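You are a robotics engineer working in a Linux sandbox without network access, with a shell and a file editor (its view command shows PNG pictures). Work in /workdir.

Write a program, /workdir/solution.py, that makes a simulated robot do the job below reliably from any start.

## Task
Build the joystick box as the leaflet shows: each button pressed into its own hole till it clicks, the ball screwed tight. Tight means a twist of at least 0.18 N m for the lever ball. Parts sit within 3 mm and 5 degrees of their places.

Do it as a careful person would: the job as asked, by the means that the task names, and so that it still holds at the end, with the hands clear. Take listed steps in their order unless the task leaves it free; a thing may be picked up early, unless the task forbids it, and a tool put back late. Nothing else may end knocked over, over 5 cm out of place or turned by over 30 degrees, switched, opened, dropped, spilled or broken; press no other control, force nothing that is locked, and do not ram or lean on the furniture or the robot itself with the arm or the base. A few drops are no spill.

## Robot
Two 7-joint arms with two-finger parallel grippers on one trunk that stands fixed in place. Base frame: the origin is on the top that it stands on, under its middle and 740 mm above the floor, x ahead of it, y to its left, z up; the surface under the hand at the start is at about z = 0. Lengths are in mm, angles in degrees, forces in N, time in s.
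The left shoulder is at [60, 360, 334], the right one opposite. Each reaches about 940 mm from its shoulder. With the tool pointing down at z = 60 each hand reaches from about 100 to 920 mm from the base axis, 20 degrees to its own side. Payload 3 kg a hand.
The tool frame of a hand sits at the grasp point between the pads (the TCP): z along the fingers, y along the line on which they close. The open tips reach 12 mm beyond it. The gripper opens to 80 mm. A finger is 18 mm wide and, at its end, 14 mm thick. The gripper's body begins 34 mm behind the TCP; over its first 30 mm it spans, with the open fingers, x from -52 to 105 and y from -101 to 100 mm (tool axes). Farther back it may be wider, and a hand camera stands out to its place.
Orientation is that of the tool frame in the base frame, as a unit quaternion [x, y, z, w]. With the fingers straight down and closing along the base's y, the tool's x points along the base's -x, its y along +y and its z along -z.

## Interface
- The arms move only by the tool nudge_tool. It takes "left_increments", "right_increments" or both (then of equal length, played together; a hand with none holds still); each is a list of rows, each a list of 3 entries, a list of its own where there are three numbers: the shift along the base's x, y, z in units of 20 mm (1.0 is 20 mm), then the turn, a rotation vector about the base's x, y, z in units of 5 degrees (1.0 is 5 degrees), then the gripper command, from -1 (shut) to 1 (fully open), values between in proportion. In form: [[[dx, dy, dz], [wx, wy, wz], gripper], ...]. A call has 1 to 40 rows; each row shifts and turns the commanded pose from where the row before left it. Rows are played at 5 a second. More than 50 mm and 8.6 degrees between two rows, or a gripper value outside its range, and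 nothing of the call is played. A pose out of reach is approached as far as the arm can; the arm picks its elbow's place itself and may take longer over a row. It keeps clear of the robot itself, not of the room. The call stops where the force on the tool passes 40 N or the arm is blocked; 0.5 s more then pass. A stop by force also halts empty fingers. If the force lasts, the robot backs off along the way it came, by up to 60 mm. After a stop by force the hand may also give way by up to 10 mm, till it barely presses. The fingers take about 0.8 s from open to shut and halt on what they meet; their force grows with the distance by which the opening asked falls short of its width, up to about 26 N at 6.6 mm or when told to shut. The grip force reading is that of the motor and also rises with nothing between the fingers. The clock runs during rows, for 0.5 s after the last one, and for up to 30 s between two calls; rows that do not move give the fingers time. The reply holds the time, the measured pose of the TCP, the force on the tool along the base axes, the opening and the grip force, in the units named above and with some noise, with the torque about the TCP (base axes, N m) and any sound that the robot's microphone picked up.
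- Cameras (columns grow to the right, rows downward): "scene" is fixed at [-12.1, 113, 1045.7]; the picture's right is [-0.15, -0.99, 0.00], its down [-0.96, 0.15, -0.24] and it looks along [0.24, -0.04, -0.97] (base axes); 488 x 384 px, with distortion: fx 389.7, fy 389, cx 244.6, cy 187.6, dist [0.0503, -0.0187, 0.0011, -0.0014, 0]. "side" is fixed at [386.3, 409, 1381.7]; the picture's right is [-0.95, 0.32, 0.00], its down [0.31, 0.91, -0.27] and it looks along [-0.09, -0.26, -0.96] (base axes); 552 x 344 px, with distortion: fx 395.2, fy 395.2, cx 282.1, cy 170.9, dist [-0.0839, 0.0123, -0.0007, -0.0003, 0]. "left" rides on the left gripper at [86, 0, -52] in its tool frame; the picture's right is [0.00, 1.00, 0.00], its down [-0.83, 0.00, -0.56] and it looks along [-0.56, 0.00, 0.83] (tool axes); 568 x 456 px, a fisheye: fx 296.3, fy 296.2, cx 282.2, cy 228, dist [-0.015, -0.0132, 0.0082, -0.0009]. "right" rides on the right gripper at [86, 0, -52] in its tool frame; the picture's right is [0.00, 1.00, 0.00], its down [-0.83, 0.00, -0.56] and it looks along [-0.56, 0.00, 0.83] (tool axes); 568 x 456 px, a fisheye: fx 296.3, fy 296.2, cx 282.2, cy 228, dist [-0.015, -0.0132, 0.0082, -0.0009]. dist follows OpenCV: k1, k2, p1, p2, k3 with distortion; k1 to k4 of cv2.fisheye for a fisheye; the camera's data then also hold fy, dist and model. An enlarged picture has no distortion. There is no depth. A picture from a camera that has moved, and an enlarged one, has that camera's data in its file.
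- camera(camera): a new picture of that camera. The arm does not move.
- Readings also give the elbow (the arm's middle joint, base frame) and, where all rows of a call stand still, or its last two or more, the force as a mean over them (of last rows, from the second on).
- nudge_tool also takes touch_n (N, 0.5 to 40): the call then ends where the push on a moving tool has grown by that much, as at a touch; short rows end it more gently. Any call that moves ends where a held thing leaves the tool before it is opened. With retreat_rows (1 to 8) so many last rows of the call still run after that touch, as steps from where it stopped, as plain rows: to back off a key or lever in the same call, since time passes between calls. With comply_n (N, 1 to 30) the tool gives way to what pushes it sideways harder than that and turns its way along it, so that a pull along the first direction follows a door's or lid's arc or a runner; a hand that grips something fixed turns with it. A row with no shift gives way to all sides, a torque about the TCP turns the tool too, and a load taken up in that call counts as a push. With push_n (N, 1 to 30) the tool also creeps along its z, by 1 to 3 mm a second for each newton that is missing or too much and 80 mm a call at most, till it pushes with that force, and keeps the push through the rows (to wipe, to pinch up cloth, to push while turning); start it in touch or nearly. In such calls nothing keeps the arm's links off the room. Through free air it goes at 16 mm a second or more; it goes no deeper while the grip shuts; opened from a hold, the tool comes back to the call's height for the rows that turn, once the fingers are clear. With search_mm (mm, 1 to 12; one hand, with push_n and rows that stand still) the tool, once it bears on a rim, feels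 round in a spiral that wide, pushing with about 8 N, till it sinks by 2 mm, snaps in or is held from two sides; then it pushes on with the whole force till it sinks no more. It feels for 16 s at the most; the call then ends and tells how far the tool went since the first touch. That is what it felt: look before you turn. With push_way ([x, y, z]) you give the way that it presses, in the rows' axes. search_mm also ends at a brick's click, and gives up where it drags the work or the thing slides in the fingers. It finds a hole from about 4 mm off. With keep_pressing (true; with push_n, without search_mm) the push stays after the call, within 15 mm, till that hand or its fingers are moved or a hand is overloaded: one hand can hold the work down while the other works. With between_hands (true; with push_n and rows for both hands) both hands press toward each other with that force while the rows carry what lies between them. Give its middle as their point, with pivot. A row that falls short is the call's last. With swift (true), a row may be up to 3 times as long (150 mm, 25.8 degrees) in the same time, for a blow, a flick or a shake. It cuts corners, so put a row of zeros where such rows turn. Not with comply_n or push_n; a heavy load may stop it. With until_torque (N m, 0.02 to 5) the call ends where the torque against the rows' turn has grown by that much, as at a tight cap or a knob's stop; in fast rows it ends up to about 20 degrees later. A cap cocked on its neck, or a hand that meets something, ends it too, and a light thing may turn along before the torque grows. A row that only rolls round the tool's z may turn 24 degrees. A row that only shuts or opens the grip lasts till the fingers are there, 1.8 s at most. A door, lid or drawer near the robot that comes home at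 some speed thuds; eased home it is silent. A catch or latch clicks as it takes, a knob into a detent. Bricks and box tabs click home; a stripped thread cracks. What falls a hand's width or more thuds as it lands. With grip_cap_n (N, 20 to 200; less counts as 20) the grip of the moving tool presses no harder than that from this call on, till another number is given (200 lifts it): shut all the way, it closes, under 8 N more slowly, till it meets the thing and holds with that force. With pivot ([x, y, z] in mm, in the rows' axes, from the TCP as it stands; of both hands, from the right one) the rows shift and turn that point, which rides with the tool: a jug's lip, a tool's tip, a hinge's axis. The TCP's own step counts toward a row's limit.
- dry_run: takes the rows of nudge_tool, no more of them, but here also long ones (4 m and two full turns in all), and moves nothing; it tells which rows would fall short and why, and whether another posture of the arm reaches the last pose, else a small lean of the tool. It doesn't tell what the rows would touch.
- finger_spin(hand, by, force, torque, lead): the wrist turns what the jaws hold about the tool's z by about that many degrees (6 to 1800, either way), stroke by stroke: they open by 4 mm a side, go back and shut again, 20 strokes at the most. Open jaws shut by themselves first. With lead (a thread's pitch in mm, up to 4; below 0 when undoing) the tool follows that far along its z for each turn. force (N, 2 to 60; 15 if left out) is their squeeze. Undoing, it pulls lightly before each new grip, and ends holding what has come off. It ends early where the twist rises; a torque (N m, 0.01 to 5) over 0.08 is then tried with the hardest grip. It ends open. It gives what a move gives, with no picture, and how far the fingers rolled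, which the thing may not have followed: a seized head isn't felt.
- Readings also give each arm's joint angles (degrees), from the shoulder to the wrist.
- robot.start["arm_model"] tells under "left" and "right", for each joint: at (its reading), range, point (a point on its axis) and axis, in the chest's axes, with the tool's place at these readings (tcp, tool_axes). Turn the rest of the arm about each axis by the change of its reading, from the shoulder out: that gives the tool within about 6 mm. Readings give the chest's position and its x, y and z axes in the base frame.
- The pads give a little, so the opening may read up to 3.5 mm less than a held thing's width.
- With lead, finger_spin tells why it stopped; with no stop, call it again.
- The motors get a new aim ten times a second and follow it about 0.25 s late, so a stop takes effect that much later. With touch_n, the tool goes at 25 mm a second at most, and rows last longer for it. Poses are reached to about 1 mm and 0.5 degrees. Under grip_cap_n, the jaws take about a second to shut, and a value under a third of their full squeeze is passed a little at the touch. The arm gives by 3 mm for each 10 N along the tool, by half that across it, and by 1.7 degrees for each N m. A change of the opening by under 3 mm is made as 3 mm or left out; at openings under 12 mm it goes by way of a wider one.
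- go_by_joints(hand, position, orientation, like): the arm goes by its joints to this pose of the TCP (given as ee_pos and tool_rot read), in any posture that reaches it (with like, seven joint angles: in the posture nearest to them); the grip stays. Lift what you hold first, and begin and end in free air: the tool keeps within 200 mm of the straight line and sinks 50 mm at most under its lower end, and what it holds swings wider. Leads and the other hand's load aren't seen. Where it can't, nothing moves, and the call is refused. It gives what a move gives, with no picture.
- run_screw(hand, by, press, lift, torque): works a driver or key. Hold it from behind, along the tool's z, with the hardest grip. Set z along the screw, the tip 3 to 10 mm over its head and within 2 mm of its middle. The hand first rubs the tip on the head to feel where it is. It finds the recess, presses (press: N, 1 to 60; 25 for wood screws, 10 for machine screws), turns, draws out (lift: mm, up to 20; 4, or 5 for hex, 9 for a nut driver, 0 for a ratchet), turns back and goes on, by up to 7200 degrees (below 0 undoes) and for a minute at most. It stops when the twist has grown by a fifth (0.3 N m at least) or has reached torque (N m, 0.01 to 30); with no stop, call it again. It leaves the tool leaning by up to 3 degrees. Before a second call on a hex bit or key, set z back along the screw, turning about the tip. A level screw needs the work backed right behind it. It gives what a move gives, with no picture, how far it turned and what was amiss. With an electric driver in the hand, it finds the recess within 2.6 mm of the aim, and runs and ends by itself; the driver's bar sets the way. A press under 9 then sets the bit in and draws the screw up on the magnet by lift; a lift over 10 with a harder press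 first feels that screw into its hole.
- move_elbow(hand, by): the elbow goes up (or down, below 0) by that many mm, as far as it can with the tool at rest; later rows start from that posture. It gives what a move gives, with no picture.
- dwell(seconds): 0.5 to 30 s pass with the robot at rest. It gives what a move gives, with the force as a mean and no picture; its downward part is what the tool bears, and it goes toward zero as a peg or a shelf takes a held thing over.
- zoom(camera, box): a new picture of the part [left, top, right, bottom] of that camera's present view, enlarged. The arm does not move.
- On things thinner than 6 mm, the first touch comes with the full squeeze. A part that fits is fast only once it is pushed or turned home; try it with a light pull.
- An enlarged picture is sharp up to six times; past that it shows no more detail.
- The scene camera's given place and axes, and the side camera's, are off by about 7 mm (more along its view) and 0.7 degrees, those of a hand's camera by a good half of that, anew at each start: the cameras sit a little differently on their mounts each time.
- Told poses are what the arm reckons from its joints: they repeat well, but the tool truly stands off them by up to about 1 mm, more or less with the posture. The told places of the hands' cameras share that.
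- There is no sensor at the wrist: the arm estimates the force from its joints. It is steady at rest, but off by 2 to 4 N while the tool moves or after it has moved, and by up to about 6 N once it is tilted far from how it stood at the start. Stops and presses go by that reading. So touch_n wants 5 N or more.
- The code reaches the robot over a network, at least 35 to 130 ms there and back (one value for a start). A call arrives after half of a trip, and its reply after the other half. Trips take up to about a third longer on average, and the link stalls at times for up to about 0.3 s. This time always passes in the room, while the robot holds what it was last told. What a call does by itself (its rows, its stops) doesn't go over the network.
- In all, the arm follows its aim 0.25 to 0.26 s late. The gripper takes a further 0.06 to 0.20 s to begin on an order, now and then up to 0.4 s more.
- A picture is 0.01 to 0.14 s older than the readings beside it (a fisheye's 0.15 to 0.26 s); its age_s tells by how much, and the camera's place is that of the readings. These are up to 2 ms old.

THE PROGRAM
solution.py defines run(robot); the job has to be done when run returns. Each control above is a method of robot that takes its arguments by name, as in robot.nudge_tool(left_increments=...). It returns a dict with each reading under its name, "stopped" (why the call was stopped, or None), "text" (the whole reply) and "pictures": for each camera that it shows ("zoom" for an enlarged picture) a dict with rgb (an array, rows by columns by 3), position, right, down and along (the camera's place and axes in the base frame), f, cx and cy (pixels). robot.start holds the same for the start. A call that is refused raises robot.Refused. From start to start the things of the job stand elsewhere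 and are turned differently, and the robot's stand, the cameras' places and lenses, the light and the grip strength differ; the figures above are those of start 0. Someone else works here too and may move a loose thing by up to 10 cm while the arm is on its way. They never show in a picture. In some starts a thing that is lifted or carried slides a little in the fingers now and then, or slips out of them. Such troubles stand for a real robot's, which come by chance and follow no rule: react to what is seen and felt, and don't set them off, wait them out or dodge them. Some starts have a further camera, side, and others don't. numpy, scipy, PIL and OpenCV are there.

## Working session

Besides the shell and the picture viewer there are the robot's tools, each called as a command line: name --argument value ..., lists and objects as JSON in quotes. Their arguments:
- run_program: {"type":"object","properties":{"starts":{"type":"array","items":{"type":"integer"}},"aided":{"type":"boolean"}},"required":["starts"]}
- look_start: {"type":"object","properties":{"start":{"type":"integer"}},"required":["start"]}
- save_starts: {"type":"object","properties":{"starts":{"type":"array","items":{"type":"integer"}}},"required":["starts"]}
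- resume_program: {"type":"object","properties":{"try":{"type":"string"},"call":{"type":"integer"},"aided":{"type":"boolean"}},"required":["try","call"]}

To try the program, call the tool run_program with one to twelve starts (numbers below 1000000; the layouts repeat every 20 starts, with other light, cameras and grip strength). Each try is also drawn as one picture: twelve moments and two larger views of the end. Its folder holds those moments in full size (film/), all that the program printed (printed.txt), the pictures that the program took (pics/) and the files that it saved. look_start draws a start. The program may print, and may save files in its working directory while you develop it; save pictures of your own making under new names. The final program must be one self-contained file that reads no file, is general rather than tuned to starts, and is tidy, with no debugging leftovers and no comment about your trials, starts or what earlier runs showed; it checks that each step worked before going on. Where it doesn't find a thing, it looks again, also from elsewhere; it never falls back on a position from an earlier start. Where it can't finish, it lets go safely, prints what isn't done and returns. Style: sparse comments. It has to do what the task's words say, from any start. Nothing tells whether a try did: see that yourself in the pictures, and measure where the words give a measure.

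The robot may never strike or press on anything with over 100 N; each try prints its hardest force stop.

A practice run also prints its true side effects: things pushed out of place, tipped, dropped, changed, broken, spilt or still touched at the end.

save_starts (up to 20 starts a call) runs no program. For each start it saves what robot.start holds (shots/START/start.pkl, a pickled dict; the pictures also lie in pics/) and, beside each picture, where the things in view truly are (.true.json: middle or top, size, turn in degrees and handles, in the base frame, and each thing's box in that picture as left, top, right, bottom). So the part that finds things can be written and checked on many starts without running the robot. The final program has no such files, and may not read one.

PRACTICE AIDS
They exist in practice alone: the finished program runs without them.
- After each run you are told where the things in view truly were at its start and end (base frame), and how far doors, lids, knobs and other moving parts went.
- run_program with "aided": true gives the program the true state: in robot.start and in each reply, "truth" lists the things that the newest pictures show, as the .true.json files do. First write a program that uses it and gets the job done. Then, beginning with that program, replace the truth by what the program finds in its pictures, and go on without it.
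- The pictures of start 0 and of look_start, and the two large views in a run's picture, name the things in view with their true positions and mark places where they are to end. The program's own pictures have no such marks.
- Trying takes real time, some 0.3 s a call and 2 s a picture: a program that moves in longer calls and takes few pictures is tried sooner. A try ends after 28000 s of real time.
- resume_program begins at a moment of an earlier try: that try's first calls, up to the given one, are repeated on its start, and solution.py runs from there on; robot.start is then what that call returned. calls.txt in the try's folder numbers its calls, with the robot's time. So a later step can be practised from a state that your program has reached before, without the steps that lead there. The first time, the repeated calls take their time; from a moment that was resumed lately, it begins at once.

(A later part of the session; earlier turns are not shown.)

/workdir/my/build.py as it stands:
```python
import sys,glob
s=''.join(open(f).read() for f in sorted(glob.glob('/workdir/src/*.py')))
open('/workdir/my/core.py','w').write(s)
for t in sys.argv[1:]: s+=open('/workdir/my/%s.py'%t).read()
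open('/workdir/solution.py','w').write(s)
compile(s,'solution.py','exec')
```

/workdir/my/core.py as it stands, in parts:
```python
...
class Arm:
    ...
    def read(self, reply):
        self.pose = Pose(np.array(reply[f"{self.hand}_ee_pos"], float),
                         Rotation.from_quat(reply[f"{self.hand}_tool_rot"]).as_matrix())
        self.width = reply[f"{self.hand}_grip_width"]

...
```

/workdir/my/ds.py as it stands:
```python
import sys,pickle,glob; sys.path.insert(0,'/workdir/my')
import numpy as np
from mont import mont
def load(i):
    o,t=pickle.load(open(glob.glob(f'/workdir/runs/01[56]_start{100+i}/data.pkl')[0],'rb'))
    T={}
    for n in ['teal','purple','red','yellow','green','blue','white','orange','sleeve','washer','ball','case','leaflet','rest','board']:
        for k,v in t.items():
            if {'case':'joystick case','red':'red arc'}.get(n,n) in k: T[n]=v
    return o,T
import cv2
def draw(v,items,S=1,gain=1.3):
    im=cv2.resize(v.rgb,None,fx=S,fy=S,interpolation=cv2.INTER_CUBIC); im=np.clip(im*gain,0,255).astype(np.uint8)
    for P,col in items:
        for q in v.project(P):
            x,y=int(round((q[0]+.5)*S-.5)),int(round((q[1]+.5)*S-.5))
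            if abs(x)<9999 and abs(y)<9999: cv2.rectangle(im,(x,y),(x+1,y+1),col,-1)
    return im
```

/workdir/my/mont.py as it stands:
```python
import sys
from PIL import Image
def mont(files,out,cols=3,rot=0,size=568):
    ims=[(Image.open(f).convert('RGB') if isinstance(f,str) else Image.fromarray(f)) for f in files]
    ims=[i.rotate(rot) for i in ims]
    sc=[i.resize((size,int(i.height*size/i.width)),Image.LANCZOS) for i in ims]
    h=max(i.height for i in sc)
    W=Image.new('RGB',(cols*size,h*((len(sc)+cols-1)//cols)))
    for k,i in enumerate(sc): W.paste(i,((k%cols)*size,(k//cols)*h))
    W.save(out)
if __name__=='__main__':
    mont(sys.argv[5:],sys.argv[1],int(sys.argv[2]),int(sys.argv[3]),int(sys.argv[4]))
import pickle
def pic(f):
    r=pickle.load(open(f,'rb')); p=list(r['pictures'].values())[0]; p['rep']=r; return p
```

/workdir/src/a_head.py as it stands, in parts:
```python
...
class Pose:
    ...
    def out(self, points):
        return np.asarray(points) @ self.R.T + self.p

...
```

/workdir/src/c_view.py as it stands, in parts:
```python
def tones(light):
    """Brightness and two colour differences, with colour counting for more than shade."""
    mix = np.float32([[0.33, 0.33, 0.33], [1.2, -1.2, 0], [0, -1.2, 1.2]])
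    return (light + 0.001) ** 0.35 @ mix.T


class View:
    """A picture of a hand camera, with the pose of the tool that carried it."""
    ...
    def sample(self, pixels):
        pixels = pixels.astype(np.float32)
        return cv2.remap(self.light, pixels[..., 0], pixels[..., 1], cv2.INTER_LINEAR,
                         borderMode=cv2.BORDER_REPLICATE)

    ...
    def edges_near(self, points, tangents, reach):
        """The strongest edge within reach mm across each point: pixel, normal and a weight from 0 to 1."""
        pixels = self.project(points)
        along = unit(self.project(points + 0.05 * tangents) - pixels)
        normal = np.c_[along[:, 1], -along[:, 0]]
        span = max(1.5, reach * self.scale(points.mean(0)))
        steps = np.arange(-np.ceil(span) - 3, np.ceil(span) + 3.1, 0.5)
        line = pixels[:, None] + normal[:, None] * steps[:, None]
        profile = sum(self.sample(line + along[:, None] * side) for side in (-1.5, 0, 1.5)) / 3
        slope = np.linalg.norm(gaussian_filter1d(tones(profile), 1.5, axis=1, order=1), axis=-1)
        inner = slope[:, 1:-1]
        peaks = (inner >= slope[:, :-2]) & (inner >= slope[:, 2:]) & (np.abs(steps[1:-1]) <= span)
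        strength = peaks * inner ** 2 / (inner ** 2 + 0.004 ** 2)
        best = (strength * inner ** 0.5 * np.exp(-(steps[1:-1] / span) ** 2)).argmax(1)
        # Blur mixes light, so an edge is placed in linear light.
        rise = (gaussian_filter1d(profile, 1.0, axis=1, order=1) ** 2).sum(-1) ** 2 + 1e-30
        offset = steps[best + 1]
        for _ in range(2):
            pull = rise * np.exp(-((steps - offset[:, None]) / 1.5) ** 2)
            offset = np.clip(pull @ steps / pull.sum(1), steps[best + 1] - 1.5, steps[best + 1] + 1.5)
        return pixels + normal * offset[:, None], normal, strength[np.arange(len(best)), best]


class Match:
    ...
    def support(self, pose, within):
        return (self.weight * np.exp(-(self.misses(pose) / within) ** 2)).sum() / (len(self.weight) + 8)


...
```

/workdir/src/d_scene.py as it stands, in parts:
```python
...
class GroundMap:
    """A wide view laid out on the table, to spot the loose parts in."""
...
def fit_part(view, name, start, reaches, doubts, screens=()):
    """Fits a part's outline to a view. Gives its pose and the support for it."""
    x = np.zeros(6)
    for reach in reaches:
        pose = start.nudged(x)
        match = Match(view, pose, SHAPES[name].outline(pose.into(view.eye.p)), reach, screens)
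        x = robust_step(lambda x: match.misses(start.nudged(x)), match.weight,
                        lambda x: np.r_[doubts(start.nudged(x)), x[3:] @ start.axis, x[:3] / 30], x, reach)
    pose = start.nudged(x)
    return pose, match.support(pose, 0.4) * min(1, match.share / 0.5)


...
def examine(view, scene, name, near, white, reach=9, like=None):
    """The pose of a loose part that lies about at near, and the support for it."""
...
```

```bash
cd /workdir
cut -c1-190 runs/017_start3/printed.txt | head -130
```

```text
[10 13] furniture [np.float64(0.77), np.float64(0.47)] [373.3  80.3   8.9] [553.   82.8   0.1]
[24 31] mount [ 8.7  1.7 -6.3 -0.2 -0.1  0.2] [ 0.4 -0.8  3.7] [91. 89. 90.]
[32 45]     elbow off right [ 54.9 -64.1 -17.7]
[36 51]     elbow off right [ 83.4 -55.6 -17.9]
[38 52] mount [-1.9  0.8 -1.2 -0.2  0.1 -0.3] [-0.  -0.4  3.9] [92. 94. 90.]
[38 52] furniture [np.float64(0.78), np.float64(0.85)] [373.2  83.8   9.2] [549.4  85.8   0. ]
[40 58]     elbow off right [-24.6  81.  -10.9]
[44 60]   examine washer  [325.9 309.9  22. ] tilt 0 sup 0.93 err [ 0.9 -1.1 -0. ] 0
[45 60]   examine ball  [384.2 387.3  25.5] tilt 0 sup 0.62 err [ 1.2 -1.7 -0.5] 0
[46 60]   examine purple  [519.   -8.5  24. ] tilt 0 sup 0.55 err [-1.  -2.5  0. ] 0
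[47 60]   examine red  [383.9 385.7  24. ] tilt 0 sup 0.54 err [185.9 650.7   9. ] 0
[47 60]   examine ball  [384.3 387.3  25.5] tilt 0 sup 0.63 err [ 1.3 -1.7 -0.5] 0
[48 60]   examine green  [174.4 -37.1  15. ] tilt 0 sup 0.53 err [-1.6 -0.1  0. ] 0
[49 60]   examine blue  [ 328.8 -176.9   24. ] tilt 0 sup 0.49 err [-2.2 -1.9 -0. ] 0
[50 60]   examine sleeve  [505.3 213.8  25. ] tilt 0 sup 0.71 err [ 0.3 -2.2 -0. ] 0
[51 60]   examine white  [ 113.8 -163.5   15. ] tilt 0 sup 0.38 err [-2.2  0.5 -0. ] 0
[52 60]   examine white  [312.6 329.6  25.6] tilt 85 sup 0.36 err [196.6 493.6  10.6] 0
[53 60]   examine white  [174.4 -37.   15. ] tilt 0 sup 0.33 err [ 58.4 127.    0. ] 0
[55 60]   examine ball  [ 195.5 -266.7   16.5] tilt 0 sup 0.55 err [-187.5 -655.7   -9.5] 0
[56 60]   examine teal  [ 492.9 -243.4   24. ] tilt 0 sup 0.75 err [0.9 0.6 0. ] 0
[57 60]   examine yellow  [ 402.7 -280.9   24. ] tilt 0 sup 0.73 err [ 0.7  0.1 -0. ] 0
[58 60]   examine orange  [ 333.2 -339.6   15. ] tilt 0 sup 0.78 err [ 1.2 -0.6  0. ] 0
[59 60]   examine white  [ 116.4 -164.5   15. ] tilt 0 sup 0.56 err [ 0.4 -0.5 -0. ] 0
[59 60]   examine washer  [ 114.2 -166.5    1. ] tilt 0 sup 0.25 err [-210.8 -477.5  -21. ] 0
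[65 78]   examine ball  [382.7 354.9  25.5] tilt 0 sup 0.10 err [ -0.3 -34.1  -0.5] 0
[68 83]     elbow off right [ 13.5 129.4 -25.6]
[73 86]   examine ball  [ 195.2 -266.1   16.5] tilt 0 sup 0.52 err [-187.8 -655.1   -9.5] 0
[77 96]     elbow off right [ 14.9 -63.8  -6.1]
[78 96]   examine teal like [ 491.9 -244.2   24.1] tilt 0 sup 0.79 err [-0.1 -0.2  0.1] 0
[80 100]      nudge_tool {'touch_n': 10} [491.9, -244.4, 36.5] F [-3.5, -0.9, -0.2] w 40.0 None  []
[80 100]     settled [-0.  -0.2 -0.6] aim [ 0.  0. -0.] rot [-0.3  0.1 -0.3]
[82 104]     elbow off right [ 15.2 -62.4  -6.2]
[82 104] PICKED teal right w 26.7 lean 0 yaw 67
[84 108]     elbow off right [ 87.2 -72.1 -26.3]
[85 108]   held [-0.3  0.  12.5] -> [ 0.2 -0.  11.8] lean 0.3 -> 0.6 sup 0.63 err [ 0.2 -0.4  0.6] tilt 0.3 0
[85 108]   case [385.1  84.4  59.3] 0.3 sup 0.89 err [ 0.1 -0.6]
[89 113]     settled [ 0.2 -0.2 -0.3] aim [ 0.5 -0.1  0.6] rot [-0.2  0.   0.1]
[90 114]      nudge_tool {'touch_n': 7} [443.2, 128.9, 79.4] F [-1.4, 0.2, -0.5] w 26.7 None  []
[93 117]   over seat 2.100318781993508 0.38 true [0.1 0.3 0.7] 0
[97 122]      nudge_tool {'touch_n': 6} [442.7, 128.4, 82.5] F [-2.4, -0.7, 2.1] w 0.0 None stopped in row 7 (right hand): TOUCH; the commanded  []
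[98 124]      nudge_tool {'push_n': 30} [442.7, 128.6, 81.2] F [-9.2, -12.0, 30.3] w 0.0 snap  []
[99 125]     short right [ -0.3  -0.2 -14.3] [0. 0. 0.]
[101 128]     elbow off right [ 40.5 -55.2  -8.5]
[102 128]   examine purple like [519.9  -6.2  24. ] tilt 0 sup 0.79 err [-0.1 -0.2  0. ] 0
[104 132]      nudge_tool {'touch_n': 10} [520.3, -6.3, 37.3] F [-2.1, -0.3, 0.9] w 40.0 None  []
[104 132]     settled [ 0.4 -0.1  0.3] aim [0. 0. 0.] rot [0.3 0.1 0.3]
[106 136]     elbow off right [ 41.5 -56.3  -9.4]
[106 136] PICKED purple right w 26.7 lean 0 yaw 13
[108 139]     elbow off right [ 79.8 -71.6 -21.9]
[109 139]   held [ 0.4  0.  13.4] -> [ 0.6 -0.1 12.9] lean 0.0 -> 0.3 sup 0.62 err [ 0.1 -0.6  0.7] tilt 0.2 0
[109 139]   case [384.8  84.7  59.1] 0.2 sup 0.89 err [-0.2 -0.3]
[114 145]     settled [ 0.1  0.3 -0.1] aim [-0.1 -0.3 -0.2] rot [ 0.1 -0.1  0.2]
[115 146]      nudge_tool {'touch_n': 7} [442.6, 89.0, 80.1] F [-2.4, 0.2, 0.9] w 26.7 None  []
[118 149]   over seat 2.1982282929982873 0.36 true [0.2 0.1 0.9] 0
[122 154]      nudge_tool {'touch_n': 6} [442.5, 89.8, 82.5] F [-1.7, 1.4, 1.6] w 0.0 None stopped in row 7 (right hand): TOUCH; the commanded  []
[123 156]      nudge_tool {'push_n': 30} [442.6, 90.0, 81.1] F [-9.9, -10.2, 29.6] w 0.0 snap  []
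[124 157]     short right [  0.1  -0.3 -13.4] [-0.  -0.2  0. ]
[126 162]     elbow off right [ 3.9 75.5 -8. ]
[129 165]   examine red like [380.1 390.1  24. ] tilt 0 sup 0.36 err [182.1 655.1   9. ] 0
[129 165]   examine red  [380.7 390.1  28. ] tilt 21 sup 0.36 err [182.7 655.1  13. ] 0
the red part is no longer where it was seen
[135 172]   examine washer  [326. 310.  22.] tilt 0 sup 0.93 err [ 1. -1. -0.] 0
[136 172]   examine ball  [384.7 387.7  25.5] tilt 0 sup 0.72 err [ 1.7 -1.3 -0.5] 0
[137 172]   examine green  [174.4 -37.3  15. ] tilt 0 sup 0.54 err [-1.6 -0.3  0. ] 0
[138 172]   examine blue  [ 328.7 -177.4   24. ] tilt 0 sup 0.50 err [-2.3 -2.4 -0. ] 0
[139 172]   examine sleeve  [505.7 213.7  25. ] tilt 0 sup 0.72 err [ 0.7 -2.3 -0. ] 0
[140 172]   examine white  [333.1 308.8  24. ] tilt 0 sup 0.27 err [217.1 472.8   9. ] 0
[141 172]   examine white  [ 113.6 -164.    15. ] tilt 0 sup 0.35 err [-2.4 -0.   0. ] 0
[142 172]   examine white  [312.5 306.4  25.5] tilt 84 sup 0.25 err [196.5 470.4  10.5] 0
[144 172]   examine red  [ 198.5 -264.9   15. ] tilt 0 sup 0.72 err [ 0.5  0.1 -0. ] 0
[144 172]   examine ball  [ 195.7 -266.5   16.5] tilt 0 sup 0.54 err [-187.3 -655.5   -9.5] 0
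[145 172]   examine yellow  [ 402.8 -280.6   24. ] tilt 0 sup 0.70 err [ 0.8  0.4 -0. ] 0
[146 172]   examine orange  [ 333.3 -339.3   15. ] tilt 0 sup 0.77 err [ 1.3 -0.3 -0. ] 0
[147 172]   examine white  [ 116.6 -164.4   15. ] tilt 0 sup 0.58 err [ 0.6 -0.4 -0. ] 0
[147 172]   examine washer  [ 114.  -165.8    1. ] tilt 0 sup 0.24 err [-211.  -476.8  -21. ] 0
[149 186]     elbow off right [ 4.2 76.7 -8.2]
[151 192]     elbow off left [ 83.7  35.  -17.7]
[152 192]   examine red like [ 197.9 -265.    15. ] tilt 0 sup 0.73 err [-0.1 -0.   0. ] 0
[154 196]      nudge_tool {'touch_n': 10} [200.2, -264.4, 27.5] F [0.5, 0.2, 4.3] w 45.9 None  []
[155 196]     settled [ 0.   0.1 -0.2] aim [-1.   0.5  0.2] rot [-0.2  0.1  0.1]
[157 201]     elbow off left [ 86.1  36.7 -18.2]
[157 201] PICKED red left w 32.7 lean -20 yaw -141
[160 206]   held [ 2.6  0.  12.3] -> [ 2.6 -0.5 12.2] lean -20.3 -> -20.2 sup 0.74 err [-0.4 -0.  -0. ] tilt 0.4 1
[160 206]   case [385.3  84.9  59.1] -0.2 sup 0.86 err [ 0.3 -0.1]
[162 209]     settled [ 0.3  0.  -0.3] aim [-1.2  0.6  0.3] rot [-0.1  0.4  0.1]
[163 211]      nudge_tool {'touch_n': 7} [390.1, 82.7, 79.6] F [-0.9, -1.5, 4.7] w 32.7 None  []
[166 213]   over seat 1.7323658443588386 0.34 true [-0.3  0.1  0.9] 0
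[170 219]      nudge_tool {'touch_n': 6} [390.8, 79.9, 82.9] F [1.5, -1.9, 1.3] w 0.0 None stopped in row 7 (left hand): TOUCH; the commanded p []
[171 221]      nudge_tool {'push_n': 30} [390.9, 79.9, 81.6] F [-5.3, 4.8, 29.2] w 0.0 snap  []
[172 222]     short left [ -0.1  -0.3 -10.3] [ 0.3  0.  -0.1]
[174 227]     elbow off left [  2.3 -67.7  -6.4]
[177 230]   examine yellow like [ 402.2 -281.2   24.1] tilt 0 sup 0.83 err [ 0.2 -0.2  0.1] 0
[179 234]      nudge_tool {'touch_n': 10} [401.9, -281.3, 36.7] F [-0.2, 1.6, 0.5] w 45.9 None  []
[179 234]     settled [-0.2 -0.1 -0.4] aim [ 0.  0. -0.] rot [ 0.4  0.1 -0.2]
[181 238] PICKED yellow right w 32.7 lean -0 yaw 54
[183 241]     elbow off right [ 63.2 -56.7 -12.3]
[184 241]   held [-0.3 -0.  12.6] -> [ 0.  -0.  12.1] lean -0.2 -> 0.1 sup 0.68 err [ 0.  -0.8  0.8] tilt 0.3 0
[184 241]   case [385.  85.  59.] 0.2 sup 0.91 err [-0. -0.]
[187 245]     settled [-0.2  0.   0. ] aim [-0.3 -0.3  0.3] rot [ 0.6  0.  -0.1]
[188 246]      nudge_tool {'touch_n': 7} [401.0, 39.0, 79.0] F [-1.1, -1.6, 0.5] w 32.7 None  []
[191 249]   over seat 2.131228186002673 0.39 true [-0.1 -0.   1. ] 0
[195 254]      nudge_tool {'touch_n': 6} [400.9, 39.9, 82.2] F [-2.9, -0.1, -0.8] w 0.0 snap stopped in row 7 (right hand): TOUCH; the commanded  []
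[196 256]      nudge_tool {'push_n': 30} [401.4, 40.0, 81.3] F [-10.3, -8.6, 30.2] w 0.0 None  []
[197 257]     short right [  0.    0.2 -11.9] [-0.2 -0.1 -0. ]
[200 260]   examine green like [175.9 -36.9  15.1] tilt 0 sup 0.82 err [-0.1  0.1  0.1] 0
[202 264]      nudge_tool {'touch_n': 10} [176.1, -37.0, 28.0] F [-2.3, -0.2, 1.4] w 46.2 None  []
[202 264]     settled [ 0.2 -0.1 -0.1] aim [0. 0. 0.] rot [-0.1  0.2 -0.2]
[204 268] PICKED green right w 32.7 lean 0 yaw 116
[208 277]      nudge_tool {'touch_n': 6} [459.5, -380.7, 27.9] F [-2.9, 1.3, 2.3] w 32.7 None  []
[210 281] SET DOWN [ 459.2 -380.7   92.2]
[213 284]   examine green like [ 459.4 -380.3   15.1] tilt 0 sup 0.85 err [-0.6 -0.3  0.1] 0
[215 287]      nudge_tool {'touch_n': 10} [458.8, -380.8, 27.6] F [-0.2, 0.0, -0.3] w 45.9 None  []
[215 287]     settled [-0.6 -0.4 -0.5] aim [0. 0. 0.] rot [0.2 0.  0.2]
[217 291] PICKED green right w 32.7 lean -0 yaw 45
[219 295]     elbow off right [ 51.8 -52.3  -9.1]
[220 295]   held [-0.8 -0.  12.5] -> [-0.5 -0.1 12.1] lean -0.0 -> 0.3 sup 0.70 err [-0.2 -0.4  0.7] tilt 0.3 0
[220 295]   case [385.   85.2  58.9] 0.2 sup 0.88 err [0.  0.2]
[225 301]     settled [-0.3 -0.1  0.7] aim [0.6 0.4 1.2] rot [ 0.4 -0.2 -0.1]
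[226 302]      nudge_tool {'touch_n': 7} [397.1, -3.1, 79.8] F [-2.2, 0.0, 1.0] w 32.7 None  []
[229 305]   over seat 2.295058331608139 0.38 true [-0.4 -0.2  1.1] 0
[233 310]      nudge_tool {'touch_n': 6} [397.3, -3.0, 82.2] F [-1.3, -0.9, -0.7] w 0.0 snap stopped in row 7 (right hand): TOUCH; the commanded  []
[234 312]      nudge_tool {'push_n': 30} [397.4, -2.5, 81.4] F [-6.3, -7.5, 29.4] w 0.0 None  []
[235 313]     short right [ -0.6   0.3 -12. ] [ 0.1 -0.1 -0. ]
[237 317]     elbow off right [ 1.6 65.7 -6.3]
[239 322]     elbow off left [104.   56.2 -27.8]
[240 322]   examine blue like [ 331.3 -175.3   24. ] tilt 0 sup 0.73 err [ 0.3 -0.3 -0. ] 0
[242 326]      nudge_tool {'touch_n': 10} [331.6, -175.6, 36.4] F [0.7, -0.2, 2.0] w 46.2 None  []
[242 326]     settled [ 0.3 -0.4 -0.6] aim [0. 0. 0.] rot [ 0.2  0.3 -0.1]
[244 330]     elbow off left [102.8  55.9 -26.6]
[244 330] PICKED blue left w 32.7 lean 0 yaw -109
```

View /workdir/runs/017_start3/film.png

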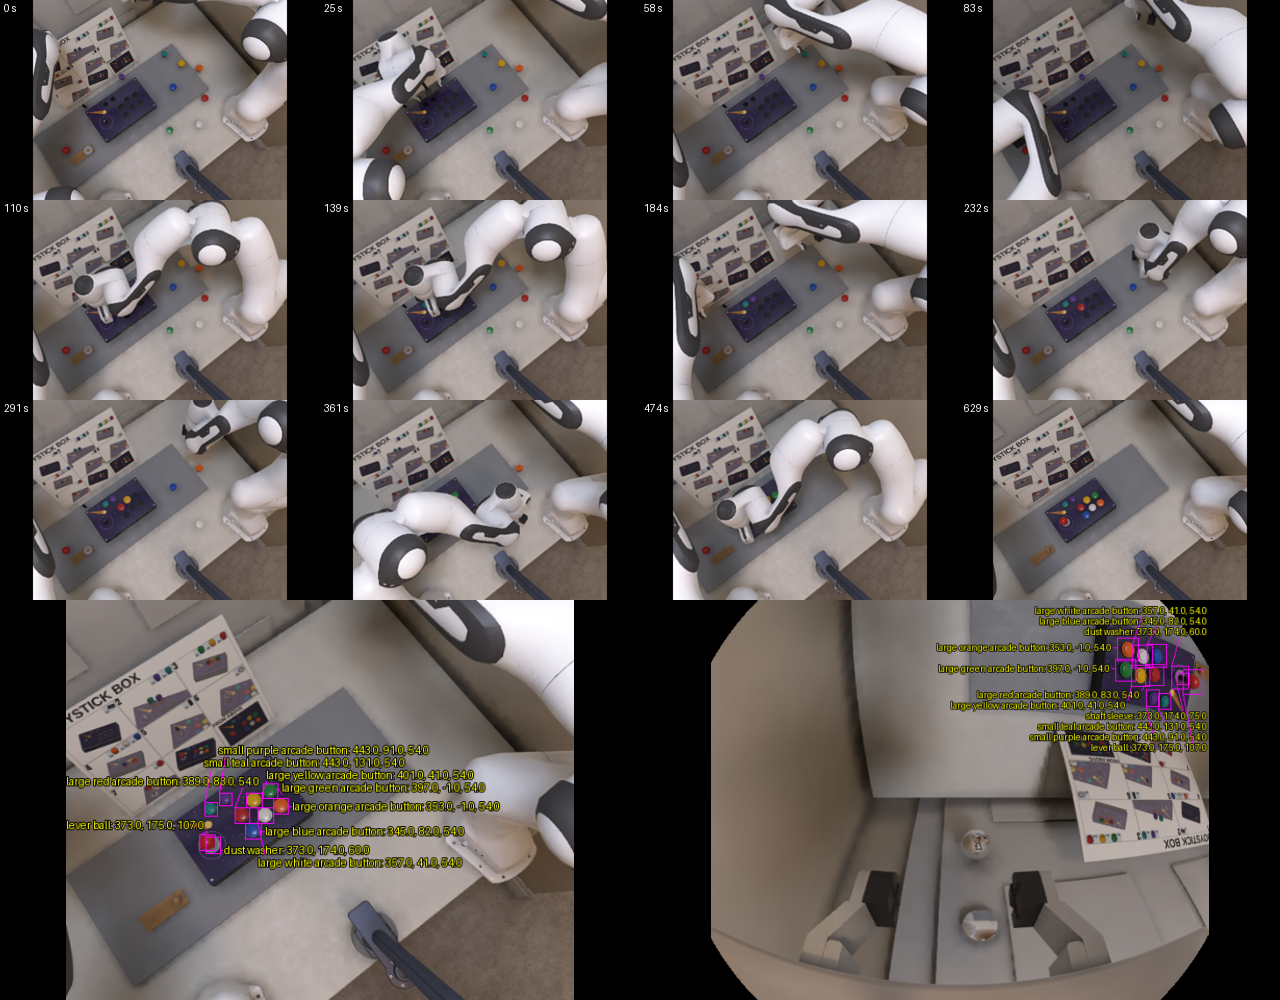

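```bash
cd /workdir && cut -c1-200 runs/017_start3/printed.txt | sed -n '131,220p' | grep -v "elbow off"; grep -n -i "force\|stop" runs/017_start3/calls.txt | head
```

```text
[247 333]   held [ 0.2 -0.  12.5] -> [ 0.2 -0.4 12.3] lean 0.2 -> 0.2 sup 0.58 err [-0.3  0.5 -0.3] tilt 0.4 0
[247 333]   case [385.6  85.   59.5] -0.4 sup 0.81 err [0.6 0. ]
[252 339]     settled [-0.3 -0.3 -0.9] aim [-0.3 -0.6 -0.1] rot [-0.2  0.1  0. ]
[253 340]      nudge_tool {'touch_n': 7} [344.9, 80.7, 79.6] F [-0.5, -1.6, 1.7] w 32.7 None  []
[256 343]   over seat 1.6062537380913255 0.33 true [-0.6 -0.3  0.5] 0
[260 348]      nudge_tool {'touch_n': 6} [346.3, 81.2, 82.2] F [0.1, 1.3, 1.8] w 0.0 snap stopped in row 7 (left hand): TOUCH; the commanded p []
[261 349]      nudge_tool {'push_n': 30} [346.2, 81.4, 81.4] F [0.3, 0.7, 0.5] w 0.0 None stopped in row 2 (left hand): the force on the tool passed its limit at 43 N (th []
[265 354]   examine white like [ 116.6 -163.9   15. ] tilt 0 sup 0.64 err [ 0.6  0.1 -0. ] 0
[267 357]      nudge_tool {'touch_n': 10} [118.2, -163.5, 27.9] F [0.0, -0.4, 4.4] w 46.2 None  []
[267 357]     settled [-0.1 -0.1  0.2] aim [0. 0. 0.] rot [ 0.1 -0.   0. ]
[269 361] PICKED white left w 32.7 lean -20 yaw -163
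[272 366]   held [ 2.8 -0.  12.8] -> [ 2.5 -0.5 12.8] lean -20.0 -> -19.7 sup 0.73 err [-0.2 -0.8  0.7] tilt 0.4 0
[272 366]   case [385.6  85.1  59.2] -0.2 sup 0.88 err [0.6 0.1]
[274 369]     settled [-0.2  0.1  0.2] aim [-0.7  0.8 -0.3] rot [-0.3 -0.1 -0.2]
[275 370]      nudge_tool {'touch_n': 7} [357.1, 40.9, 79.9] F [-0.5, -0.9, 2.6] w 32.7 None  []
[278 373]   over seat 1.5875659033968148 0.36 true [ 0.6 -0.3  0.8] 0
[282 379]      nudge_tool {'touch_n': 6} [357.6, 37.9, 82.1] F [1.1, 0.4, 1.3] w 0.0 snap stopped in row 7 (left hand): TOUCH; the commanded p []
[283 380]      nudge_tool {'push_n': 30} [357.7, 38.2, 81.7] F [-0.6, -1.1, 0.9] w 0.0 None stopped in row 2 (left hand): the force on the tool passed its limit at 48 N (th []
[287 385]   examine orange like [ 332.6 -339.7   15. ] tilt 0 sup 0.78 err [ 0.6 -0.7  0. ] 0
[289 388]      nudge_tool {'touch_n': 10} [332.9, -339.9, 27.4] F [-0.6, -1.4, 1.7] w 45.9 None  []
[289 388]     settled [ 0.4 -0.2 -0.6] aim [0. 0. 0.] rot [-0. -0. -0.]
[291 392] PICKED orange left w 32.7 lean -0 yaw -120
[294 396]   held [-0.1 -0.  12.6] -> [-0.  -0.4 12.2] lean -0.0 -> 0.1 sup 0.69 err [-0.3  0.6  0.6] tilt 0.2 0
[294 396]   case [386.6  84.7  58.8] -0.7 sup 0.86 err [ 1.6 -0.3]
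[299 402]     settled [ 0.9 -0.5 -0. ] aim [ 0.4 -0.3  1.1] rot [ 0.1 -0.2  0. ]
[300 403]      nudge_tool {'touch_n': 7} [354.3, -3.2, 84.5] F [-0.5, 1.8, -0.5] w 32.7 None stopped in row 3 (left hand): TOUCH; the commanded p []
[301 405]      nudge_tool {'push_n': 9, 'search_mm': 4, 'push_way': [0, 0, -1]} [354.0, -3.4, 71.4] F [-1.0, -1.6, 2.9] w 32.7 None stopped in row 3 (left hand): the force on the tool passed its limit
[304 408]   over seat 2.0240722205498187 0.38 true [-0.5 -0.1  1.2] 0
[308 413]      nudge_tool {'touch_n': 6} [353.3, -3.7, 82.6] F [0.9, -0.8, 2.2] w 0.0 None stopped in row 7 (left hand): TOUCH; the commanded p []
[309 414]      nudge_tool {'push_n': 30} [353.5, -3.4, 81.4] F [-5.1, 6.5, 30.6] w 0.0 snap  []
[310 416]     short left [ 0.1  0.7 -9.8] [-0.  -0.   0.1]
[313 422]   examine sleeve like [505.6 215.8  24.9] tilt 0 sup 0.74 err [ 0.6 -0.2 -0.1] 0
[315 426]      nudge_tool {'touch_n': 10} [506.0, 215.1, 42.7] F [-0.5, 0.1, 2.1] w 25.9 None  []
[315 426]     settled [ 0.4 -0.7 -0.2] aim [0. 0. 0.] rot [-0.   0.   0.1]
[317 429] PICKED sleeve left w 13.0 lean 0 yaw 1
[320 432]   held [ 0.4  0.  17.8] -> [-0.3 -0.3 17.8] lean 0.0 -> -0.1 sup 0.41 err [ 0.4 -1.7  0. ] tilt 0.2 0
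[320 432]   case [385.6  84.4  58.9] -0.3 sup 0.84 err [-0.4 -0.6]
[324 437]     settled [ 0.  -0.2  0.3] aim [-1.4  0.6  0.5] rot [-0.1  0.2 -0. ]
[325 440]      nudge_tool {'touch_n': 7} [373.7, 172.6, 94.0] F [-1.0, -0.1, 2.2] w 13.0 None  []
[328 443]   over seat -0.4679496343220819 0.21 true [-1.   0.6  0.1] 0
[333 453]   examine washer like [325.  311.   22.1] tilt 0 sup 0.80 err [-0.   0.   0.1] 0
[335 456]      nudge_tool {'touch_n': 10} [324.0, 310.8, 33.9] F [0.9, -0.3, 1.1] w 49.7 None  []
[336 457]     settled [ 0.2 -0.  -0.7] aim [ 1.   0.2 -0.3] rot [-0.   0.3 -0.2]
[338 461] PICKED washer right w 37.0 lean 0 yaw 61
[341 464]   held [ 0.1  0.  10.9] -> [-0.2 -0.1 10.9] lean 0.2 -> 0.1 sup 0.62 err [ 0.6  0.2 -0.2] tilt 0.3 0
[341 464]   case [385.9  84.9  58.9] 0.3 sup 0.90 err [-0.1 -0.1]
[344 468]     settled [0.  0.1 0.2] aim [1.  0.6 0.6] rot [-0.1 -0.  -0.3]
[345 469]      nudge_tool {'touch_n': 7} [373.7, 172.7, 102.7] F [-2.2, -0.4, 1.7] w 37.0 None stopped in row 5 (right hand): TOUCH; the commanded  []
[346 474]      nudge_tool {'push_n': 9, 'search_mm': 4, 'push_way': [0, 0, -1]} [374.1, 174.3, 71.3] F [-1.7, 1.2, -0.6] w 37.0 None stopped in row 3 (right hand): it sank and bears again, or is held 
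[349 477]   over seat 1.4754209736353587 0.16 true [0.6 1.2 0.1] 0
[354 485]   examine ball like [383.7 388.7  25.6] tilt 0 sup 0.90 err [ 0.7 -0.3 -0.4] 0
[356 489]      nudge_tool {'touch_n': 10} [384.1, 388.0, 25.1] F [0.3, -1.4, 3.4] w 47.0 None  []
[356 489]     settled [ 0.4 -0.7  0.5] aim [0. 0. 0.] rot [-0.2 -0.3 -0.2]
[358 493] PICKED ball left w 33.5 lean -0 yaw -15
[361 496]   held [ 0.6  0.  -0.4] -> [ 0.6 -0.6 -0.7] lean -0.3 -> -0.3 sup 0.69 err [ 0.5 -0.4  0.1] tilt 0.4 0
[361 496]   case [385.6  84.6  59.3] -0.3 sup 0.81 err [-0.4 -0.4]
[363 499]     settled [ 0.3 -0.1 -0.3] aim [-0.3  1.3 -0.5] rot [-0.3 -0.3 -0.2]
[364 500]      nudge_tool {'touch_n': 7} [374.7, 172.9, 114.6] F [-3.1, 0.5, -0.5] w 33.8 None stopped in row 3 (left hand): TOUCH; the commanded p []
[365 510]      nudge_tool {'push_n': 9, 'search_mm': 4, 'push_way': [0, 0, -1]} [373.9, 172.9, 111.2] F [-0.9, 0.4, 1.8] w 33.5 None stopped in row 3 (left hand): it sank and bears again, or is held f
[366 575]      finger_spin {'hand': 'left', 'by': 1800, 'force': 15, 'torque': 0.25, 'lead': 1.0} [372.9, 174.4, 108.3] F [-0.7, 0.9, 1.7] w 51.3 None  [1050.0]
[367 623]      finger_spin {'hand': 'left', 'by': 1800, 'force': 15, 'torque': 0.25, 'lead': 1.0} [373.0, 174.4, 105.8] F [-2.0, -1.0, 1.8] w 51.3 None the twist at the wrist rose to the torque asked 
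[370 625]   over seat -0.5466923945046602 0.81 true [-1.   2.3 -0.8] 0
[372 629] END ['teal', 'purple', 'red', 'yellow', 'green', 'blue', 'white', 'orange', 'sleeve', 'washer', 'ball']
```

```bash
cd /workdir && ls runs/017_start3/pics | head -40; ls runs/017_start3; du -sh runs/017_start3
```

```text
000_left.json
000_left.png
000_right.json
000_right.png
000_scene.json
000_scene.png
006_left.json
006_left.png
007_right.json
007_right.png
011_left.json
011_left.png
012_right.json
012_right.png
019_zoom.json
019_zoom.png
024_zoom.json
024_zoom.png
029_zoom.json
029_zoom.png
036_zoom.json
036_zoom.png
041_zoom.json
041_zoom.png
046_zoom.json
046_zoom.png
052_left.json
052_left.png
053_zoom.json
053_zoom.png
054_zoom.json
054_zoom.png
055_zoom.json
055_zoom.png
056_zoom.json
056_zoom.png
057_zoom.json
057_zoom.png
059_zoom.json
059_zoom.png
calls.txt
dump.pkl
film
film.png
pics
printed.txt
solution.py
53M	runs/017_start3
```

```bash
cd /workdir/my && python3 - <<'E'
import cv2,numpy as np
from mont import mont
ims=[cv2.imread(f'../runs/017_start3/pics/{n:03d}_zoom.png')[...,::-1] for n in (54,55,57,60)]
import pickle
D=pickle.load(open('../runs/017_start3/dump.pkl','rb'))
for d in D:
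    if (d['kind'],d['name']) in(('held','orange'),('held','sleeve'),('held','washer'),('seat','washer')): ims.append(cv2.imdecode(d['view']['rgb'],1))
mont(ims,'m1.png',4,0,450)
E
df -h /workdir | tail -1
```

```text
/dev/vda        252G  2.6G   79G   4% /
```

View /workdir/my/m1.png

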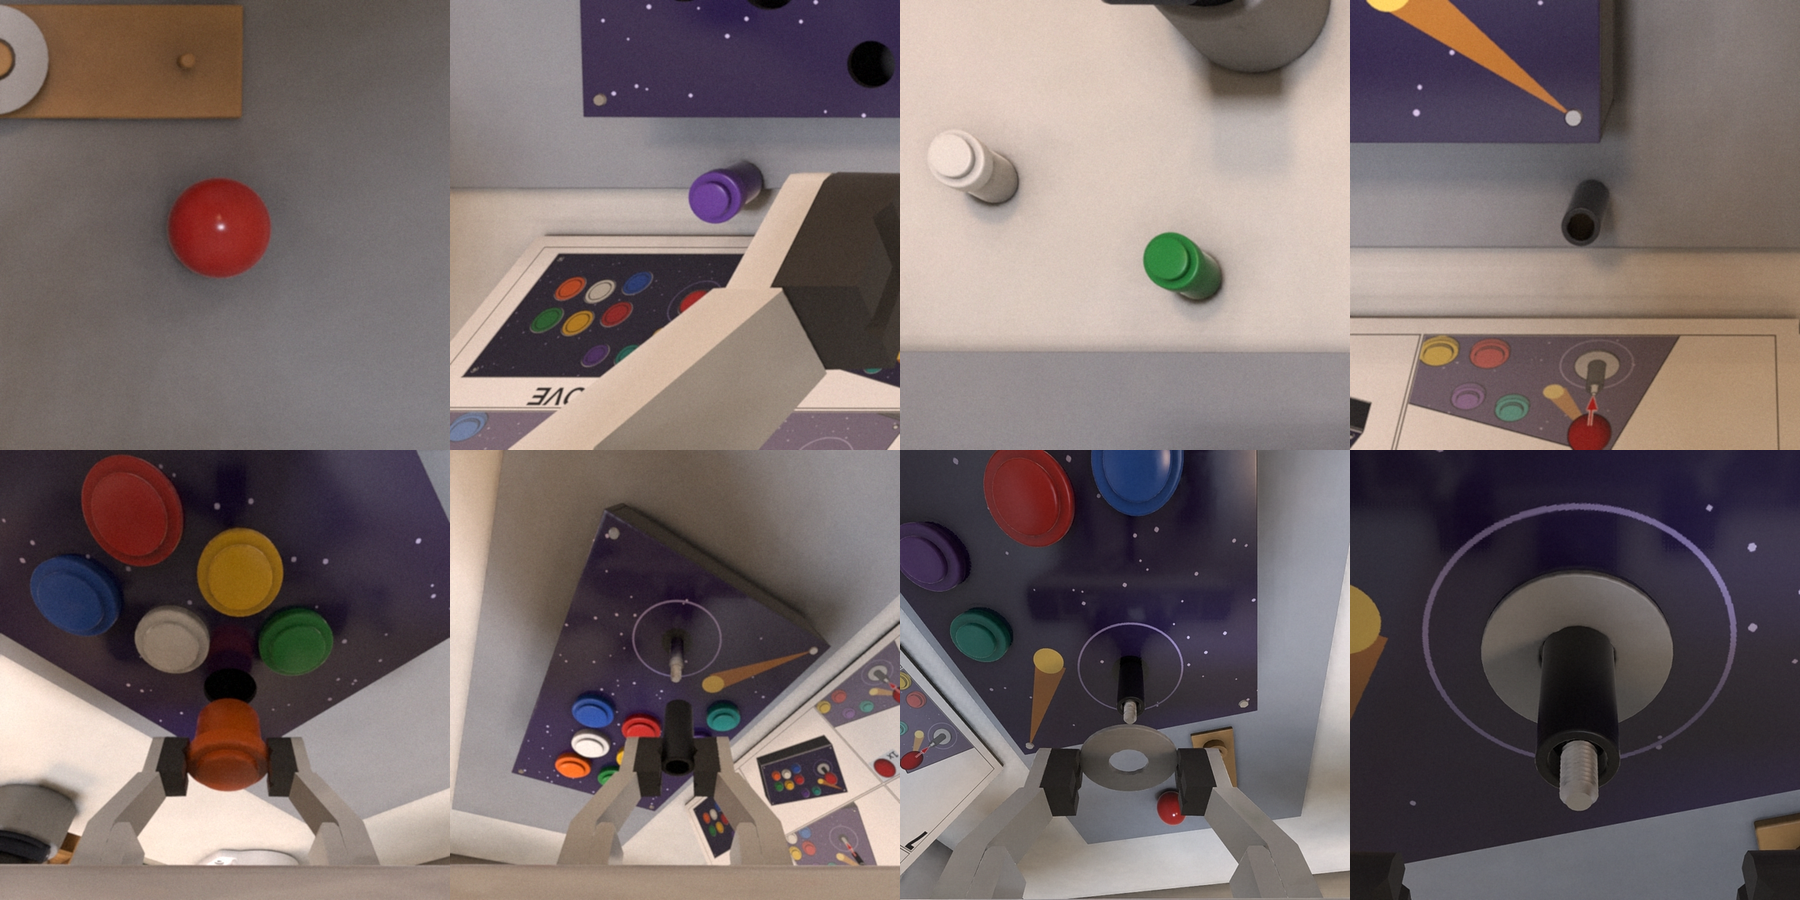

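```bash
cd /workdir && cat > my/sub.py <<'E'
def sub(f,a,b):
    f='/workdir/'+f; s=open(f).read(); assert s.count(a)==1,(f,a,s.count(a)); open(f,'w').write(s.replace(a,b))
def between(f,a,b,new):
    f='/workdir/'+f; s=open(f).read(); i=s.index(a); j=s.index(b,i) if b else len(s); open(f,'w').write(s[:i]+new+s[j:])
E
cd my && cat > o13.py <<'E'
from ds import *; from core import *
from multiprocessing import Pool
cal=pickle.load(open('cal.pkl','rb')); S=pickle.load(open('scenes.pkl','rb')); F=pickle.load(open('fits.pkl','rb'))
def one(i):
    o,T=load(i); rng=np.random.default_rng(i); out=[]
    W={h:GroundMap(View(*o['near'+h],cal[i,h][0],80),S[i]).white for h in('left','right')}
    for n,ms in (('ball',('ball','red')),('red',('red','ball')),('white',('white','washer')),('washer',('washer','white')),('sleeve',('sleeve',)),('purple',('purple',)),('blue',('blue','white','sleeve'))):
        h=o['h'+n]; v=View(*o['z'+n],cal[i,h][0],80); c=np.array(T[n]['centre'])
        near=v.eye.p+(c-v.eye.p)*(v.eye.p[2]-20)/(v.eye.p[2]-c[2])+np.r_[rng.uniform(-4,4,2),0]
        for m in ms: out.append((n,m,examine(v,S[i],m,near,W[h])[1]))
    return out
if __name__=='__main__':
    R=sum(Pool(2).map(one,range(20)),[]); A={}
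    for n,m,s in R: A.setdefault((n,m),[]).append(s)
    for k,a in A.items(): print(k,np.percentile(a,[0,10,50,90,100]).round(2))
    for n,m in(('ball','red'),('red','ball')): print(n,'margin',np.sort(np.array(A[n,n])-A[n,m])[:5].round(2))
E
OMP_NUM_THREADS=1 python3 o13.py; python3 - <<'E'
from sub import *
sub('src/c_view.py','''        profile = sum(self.sample(line + along[:, None] * side) for side in (-1.5, 0, 1.5)) / 3
        slope = np.linalg.norm(gaussian_filter1d(tones(profile), 1.5, axis=1, order=1), axis=-1)
''','''        lines = np.array([self.sample(line + along[:, None] * side) for side in (-3, -1, 1, 3)])
        profile = lines.mean(0)
        slopes = gaussian_filter1d(tones(lines), 1.5, axis=2, order=1)
        slope = np.linalg.norm(slopes.mean(0), axis=-1)
        grain = np.sqrt(slopes.var(0).sum(-1).mean(1, keepdims=True))
''')
sub('src/c_view.py','strength = peaks * inner ** 2 / (inner ** 2 + 0.004 ** 2)','strength = peaks * inner ** 4 / (inner ** 4 + (1.8 * grain) ** 4 + 0.002 ** 4)')
sub('src/d_scene.py','match.support(pose, 0.4)','match.support(pose, max(0.4, 1.6 / match.scale))')
E
python3 build.py log; OMP_NUM_THREADS=1 python3 o13.py
```

```text
('ball', 'ball') [0.72 0.77 0.83 0.89 0.91]
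('ball', 'red') [0.35 0.38 0.52 0.57 0.57]
('red', 'red') [0.59 0.63 0.69 0.75 0.78]
('red', 'ball') [0.28 0.35 0.45 0.58 0.59]
('white', 'white') [0.47 0.53 0.58 0.76 0.82]
('white', 'washer') [0.23 0.25 0.3  0.38 0.39]
('washer', 'washer') [0.79 0.82 0.88 0.92 0.93]
('washer', 'white') [0.23 0.24 0.27 0.3  0.33]
('sleeve', 'sleeve') [0.63 0.68 0.73 0.8  0.83]
('purple', 'purple') [0.48 0.63 0.66 0.72 0.77]
('blue', 'blue') [0.48 0.53 0.66 0.74 0.8 ]
('blue', 'white') [0.26 0.29 0.37 0.39 0.54]
('blue', 'sleeve') [0.15 0.16 0.2  0.23 0.25]
ball margin [0.21 0.25 0.25 0.28 0.28]
red margin [0.02 0.02 0.06 0.07 0.13]
('ball', 'ball') [0.76 0.78 0.87 0.91 0.95]
('ball', 'red') [0.42 0.47 0.58 0.63 0.65]
('red', 'red') [0.63 0.67 0.76 0.81 0.81]
('red', 'ball') [0.3  0.36 0.51 0.59 0.61]
('white', 'white') [0.65 0.67 0.71 0.8  0.85]
('white', 'washer') [0.29 0.3  0.34 0.44 0.47]
('washer', 'washer') [0.81 0.84 0.91 0.94 0.95]
('washer', 'white') [0.23 0.23 0.26 0.29 0.32]
('sleeve', 'sleeve') [0.7  0.73 0.78 0.84 0.85]
('purple', 'purple') [0.53 0.65 0.74 0.78 0.81]
('blue', 'blue') [0.53 0.57 0.71 0.8  0.86]
('blue', 'white') [0.3  0.31 0.39 0.43 0.54]
('blue', 'sleeve') [0.15 0.16 0.19 0.24 0.26]
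ball margin [0.17 0.22 0.23 0.24 0.26]
red margin [0.04 0.04 0.09 0.1  0.15]
```

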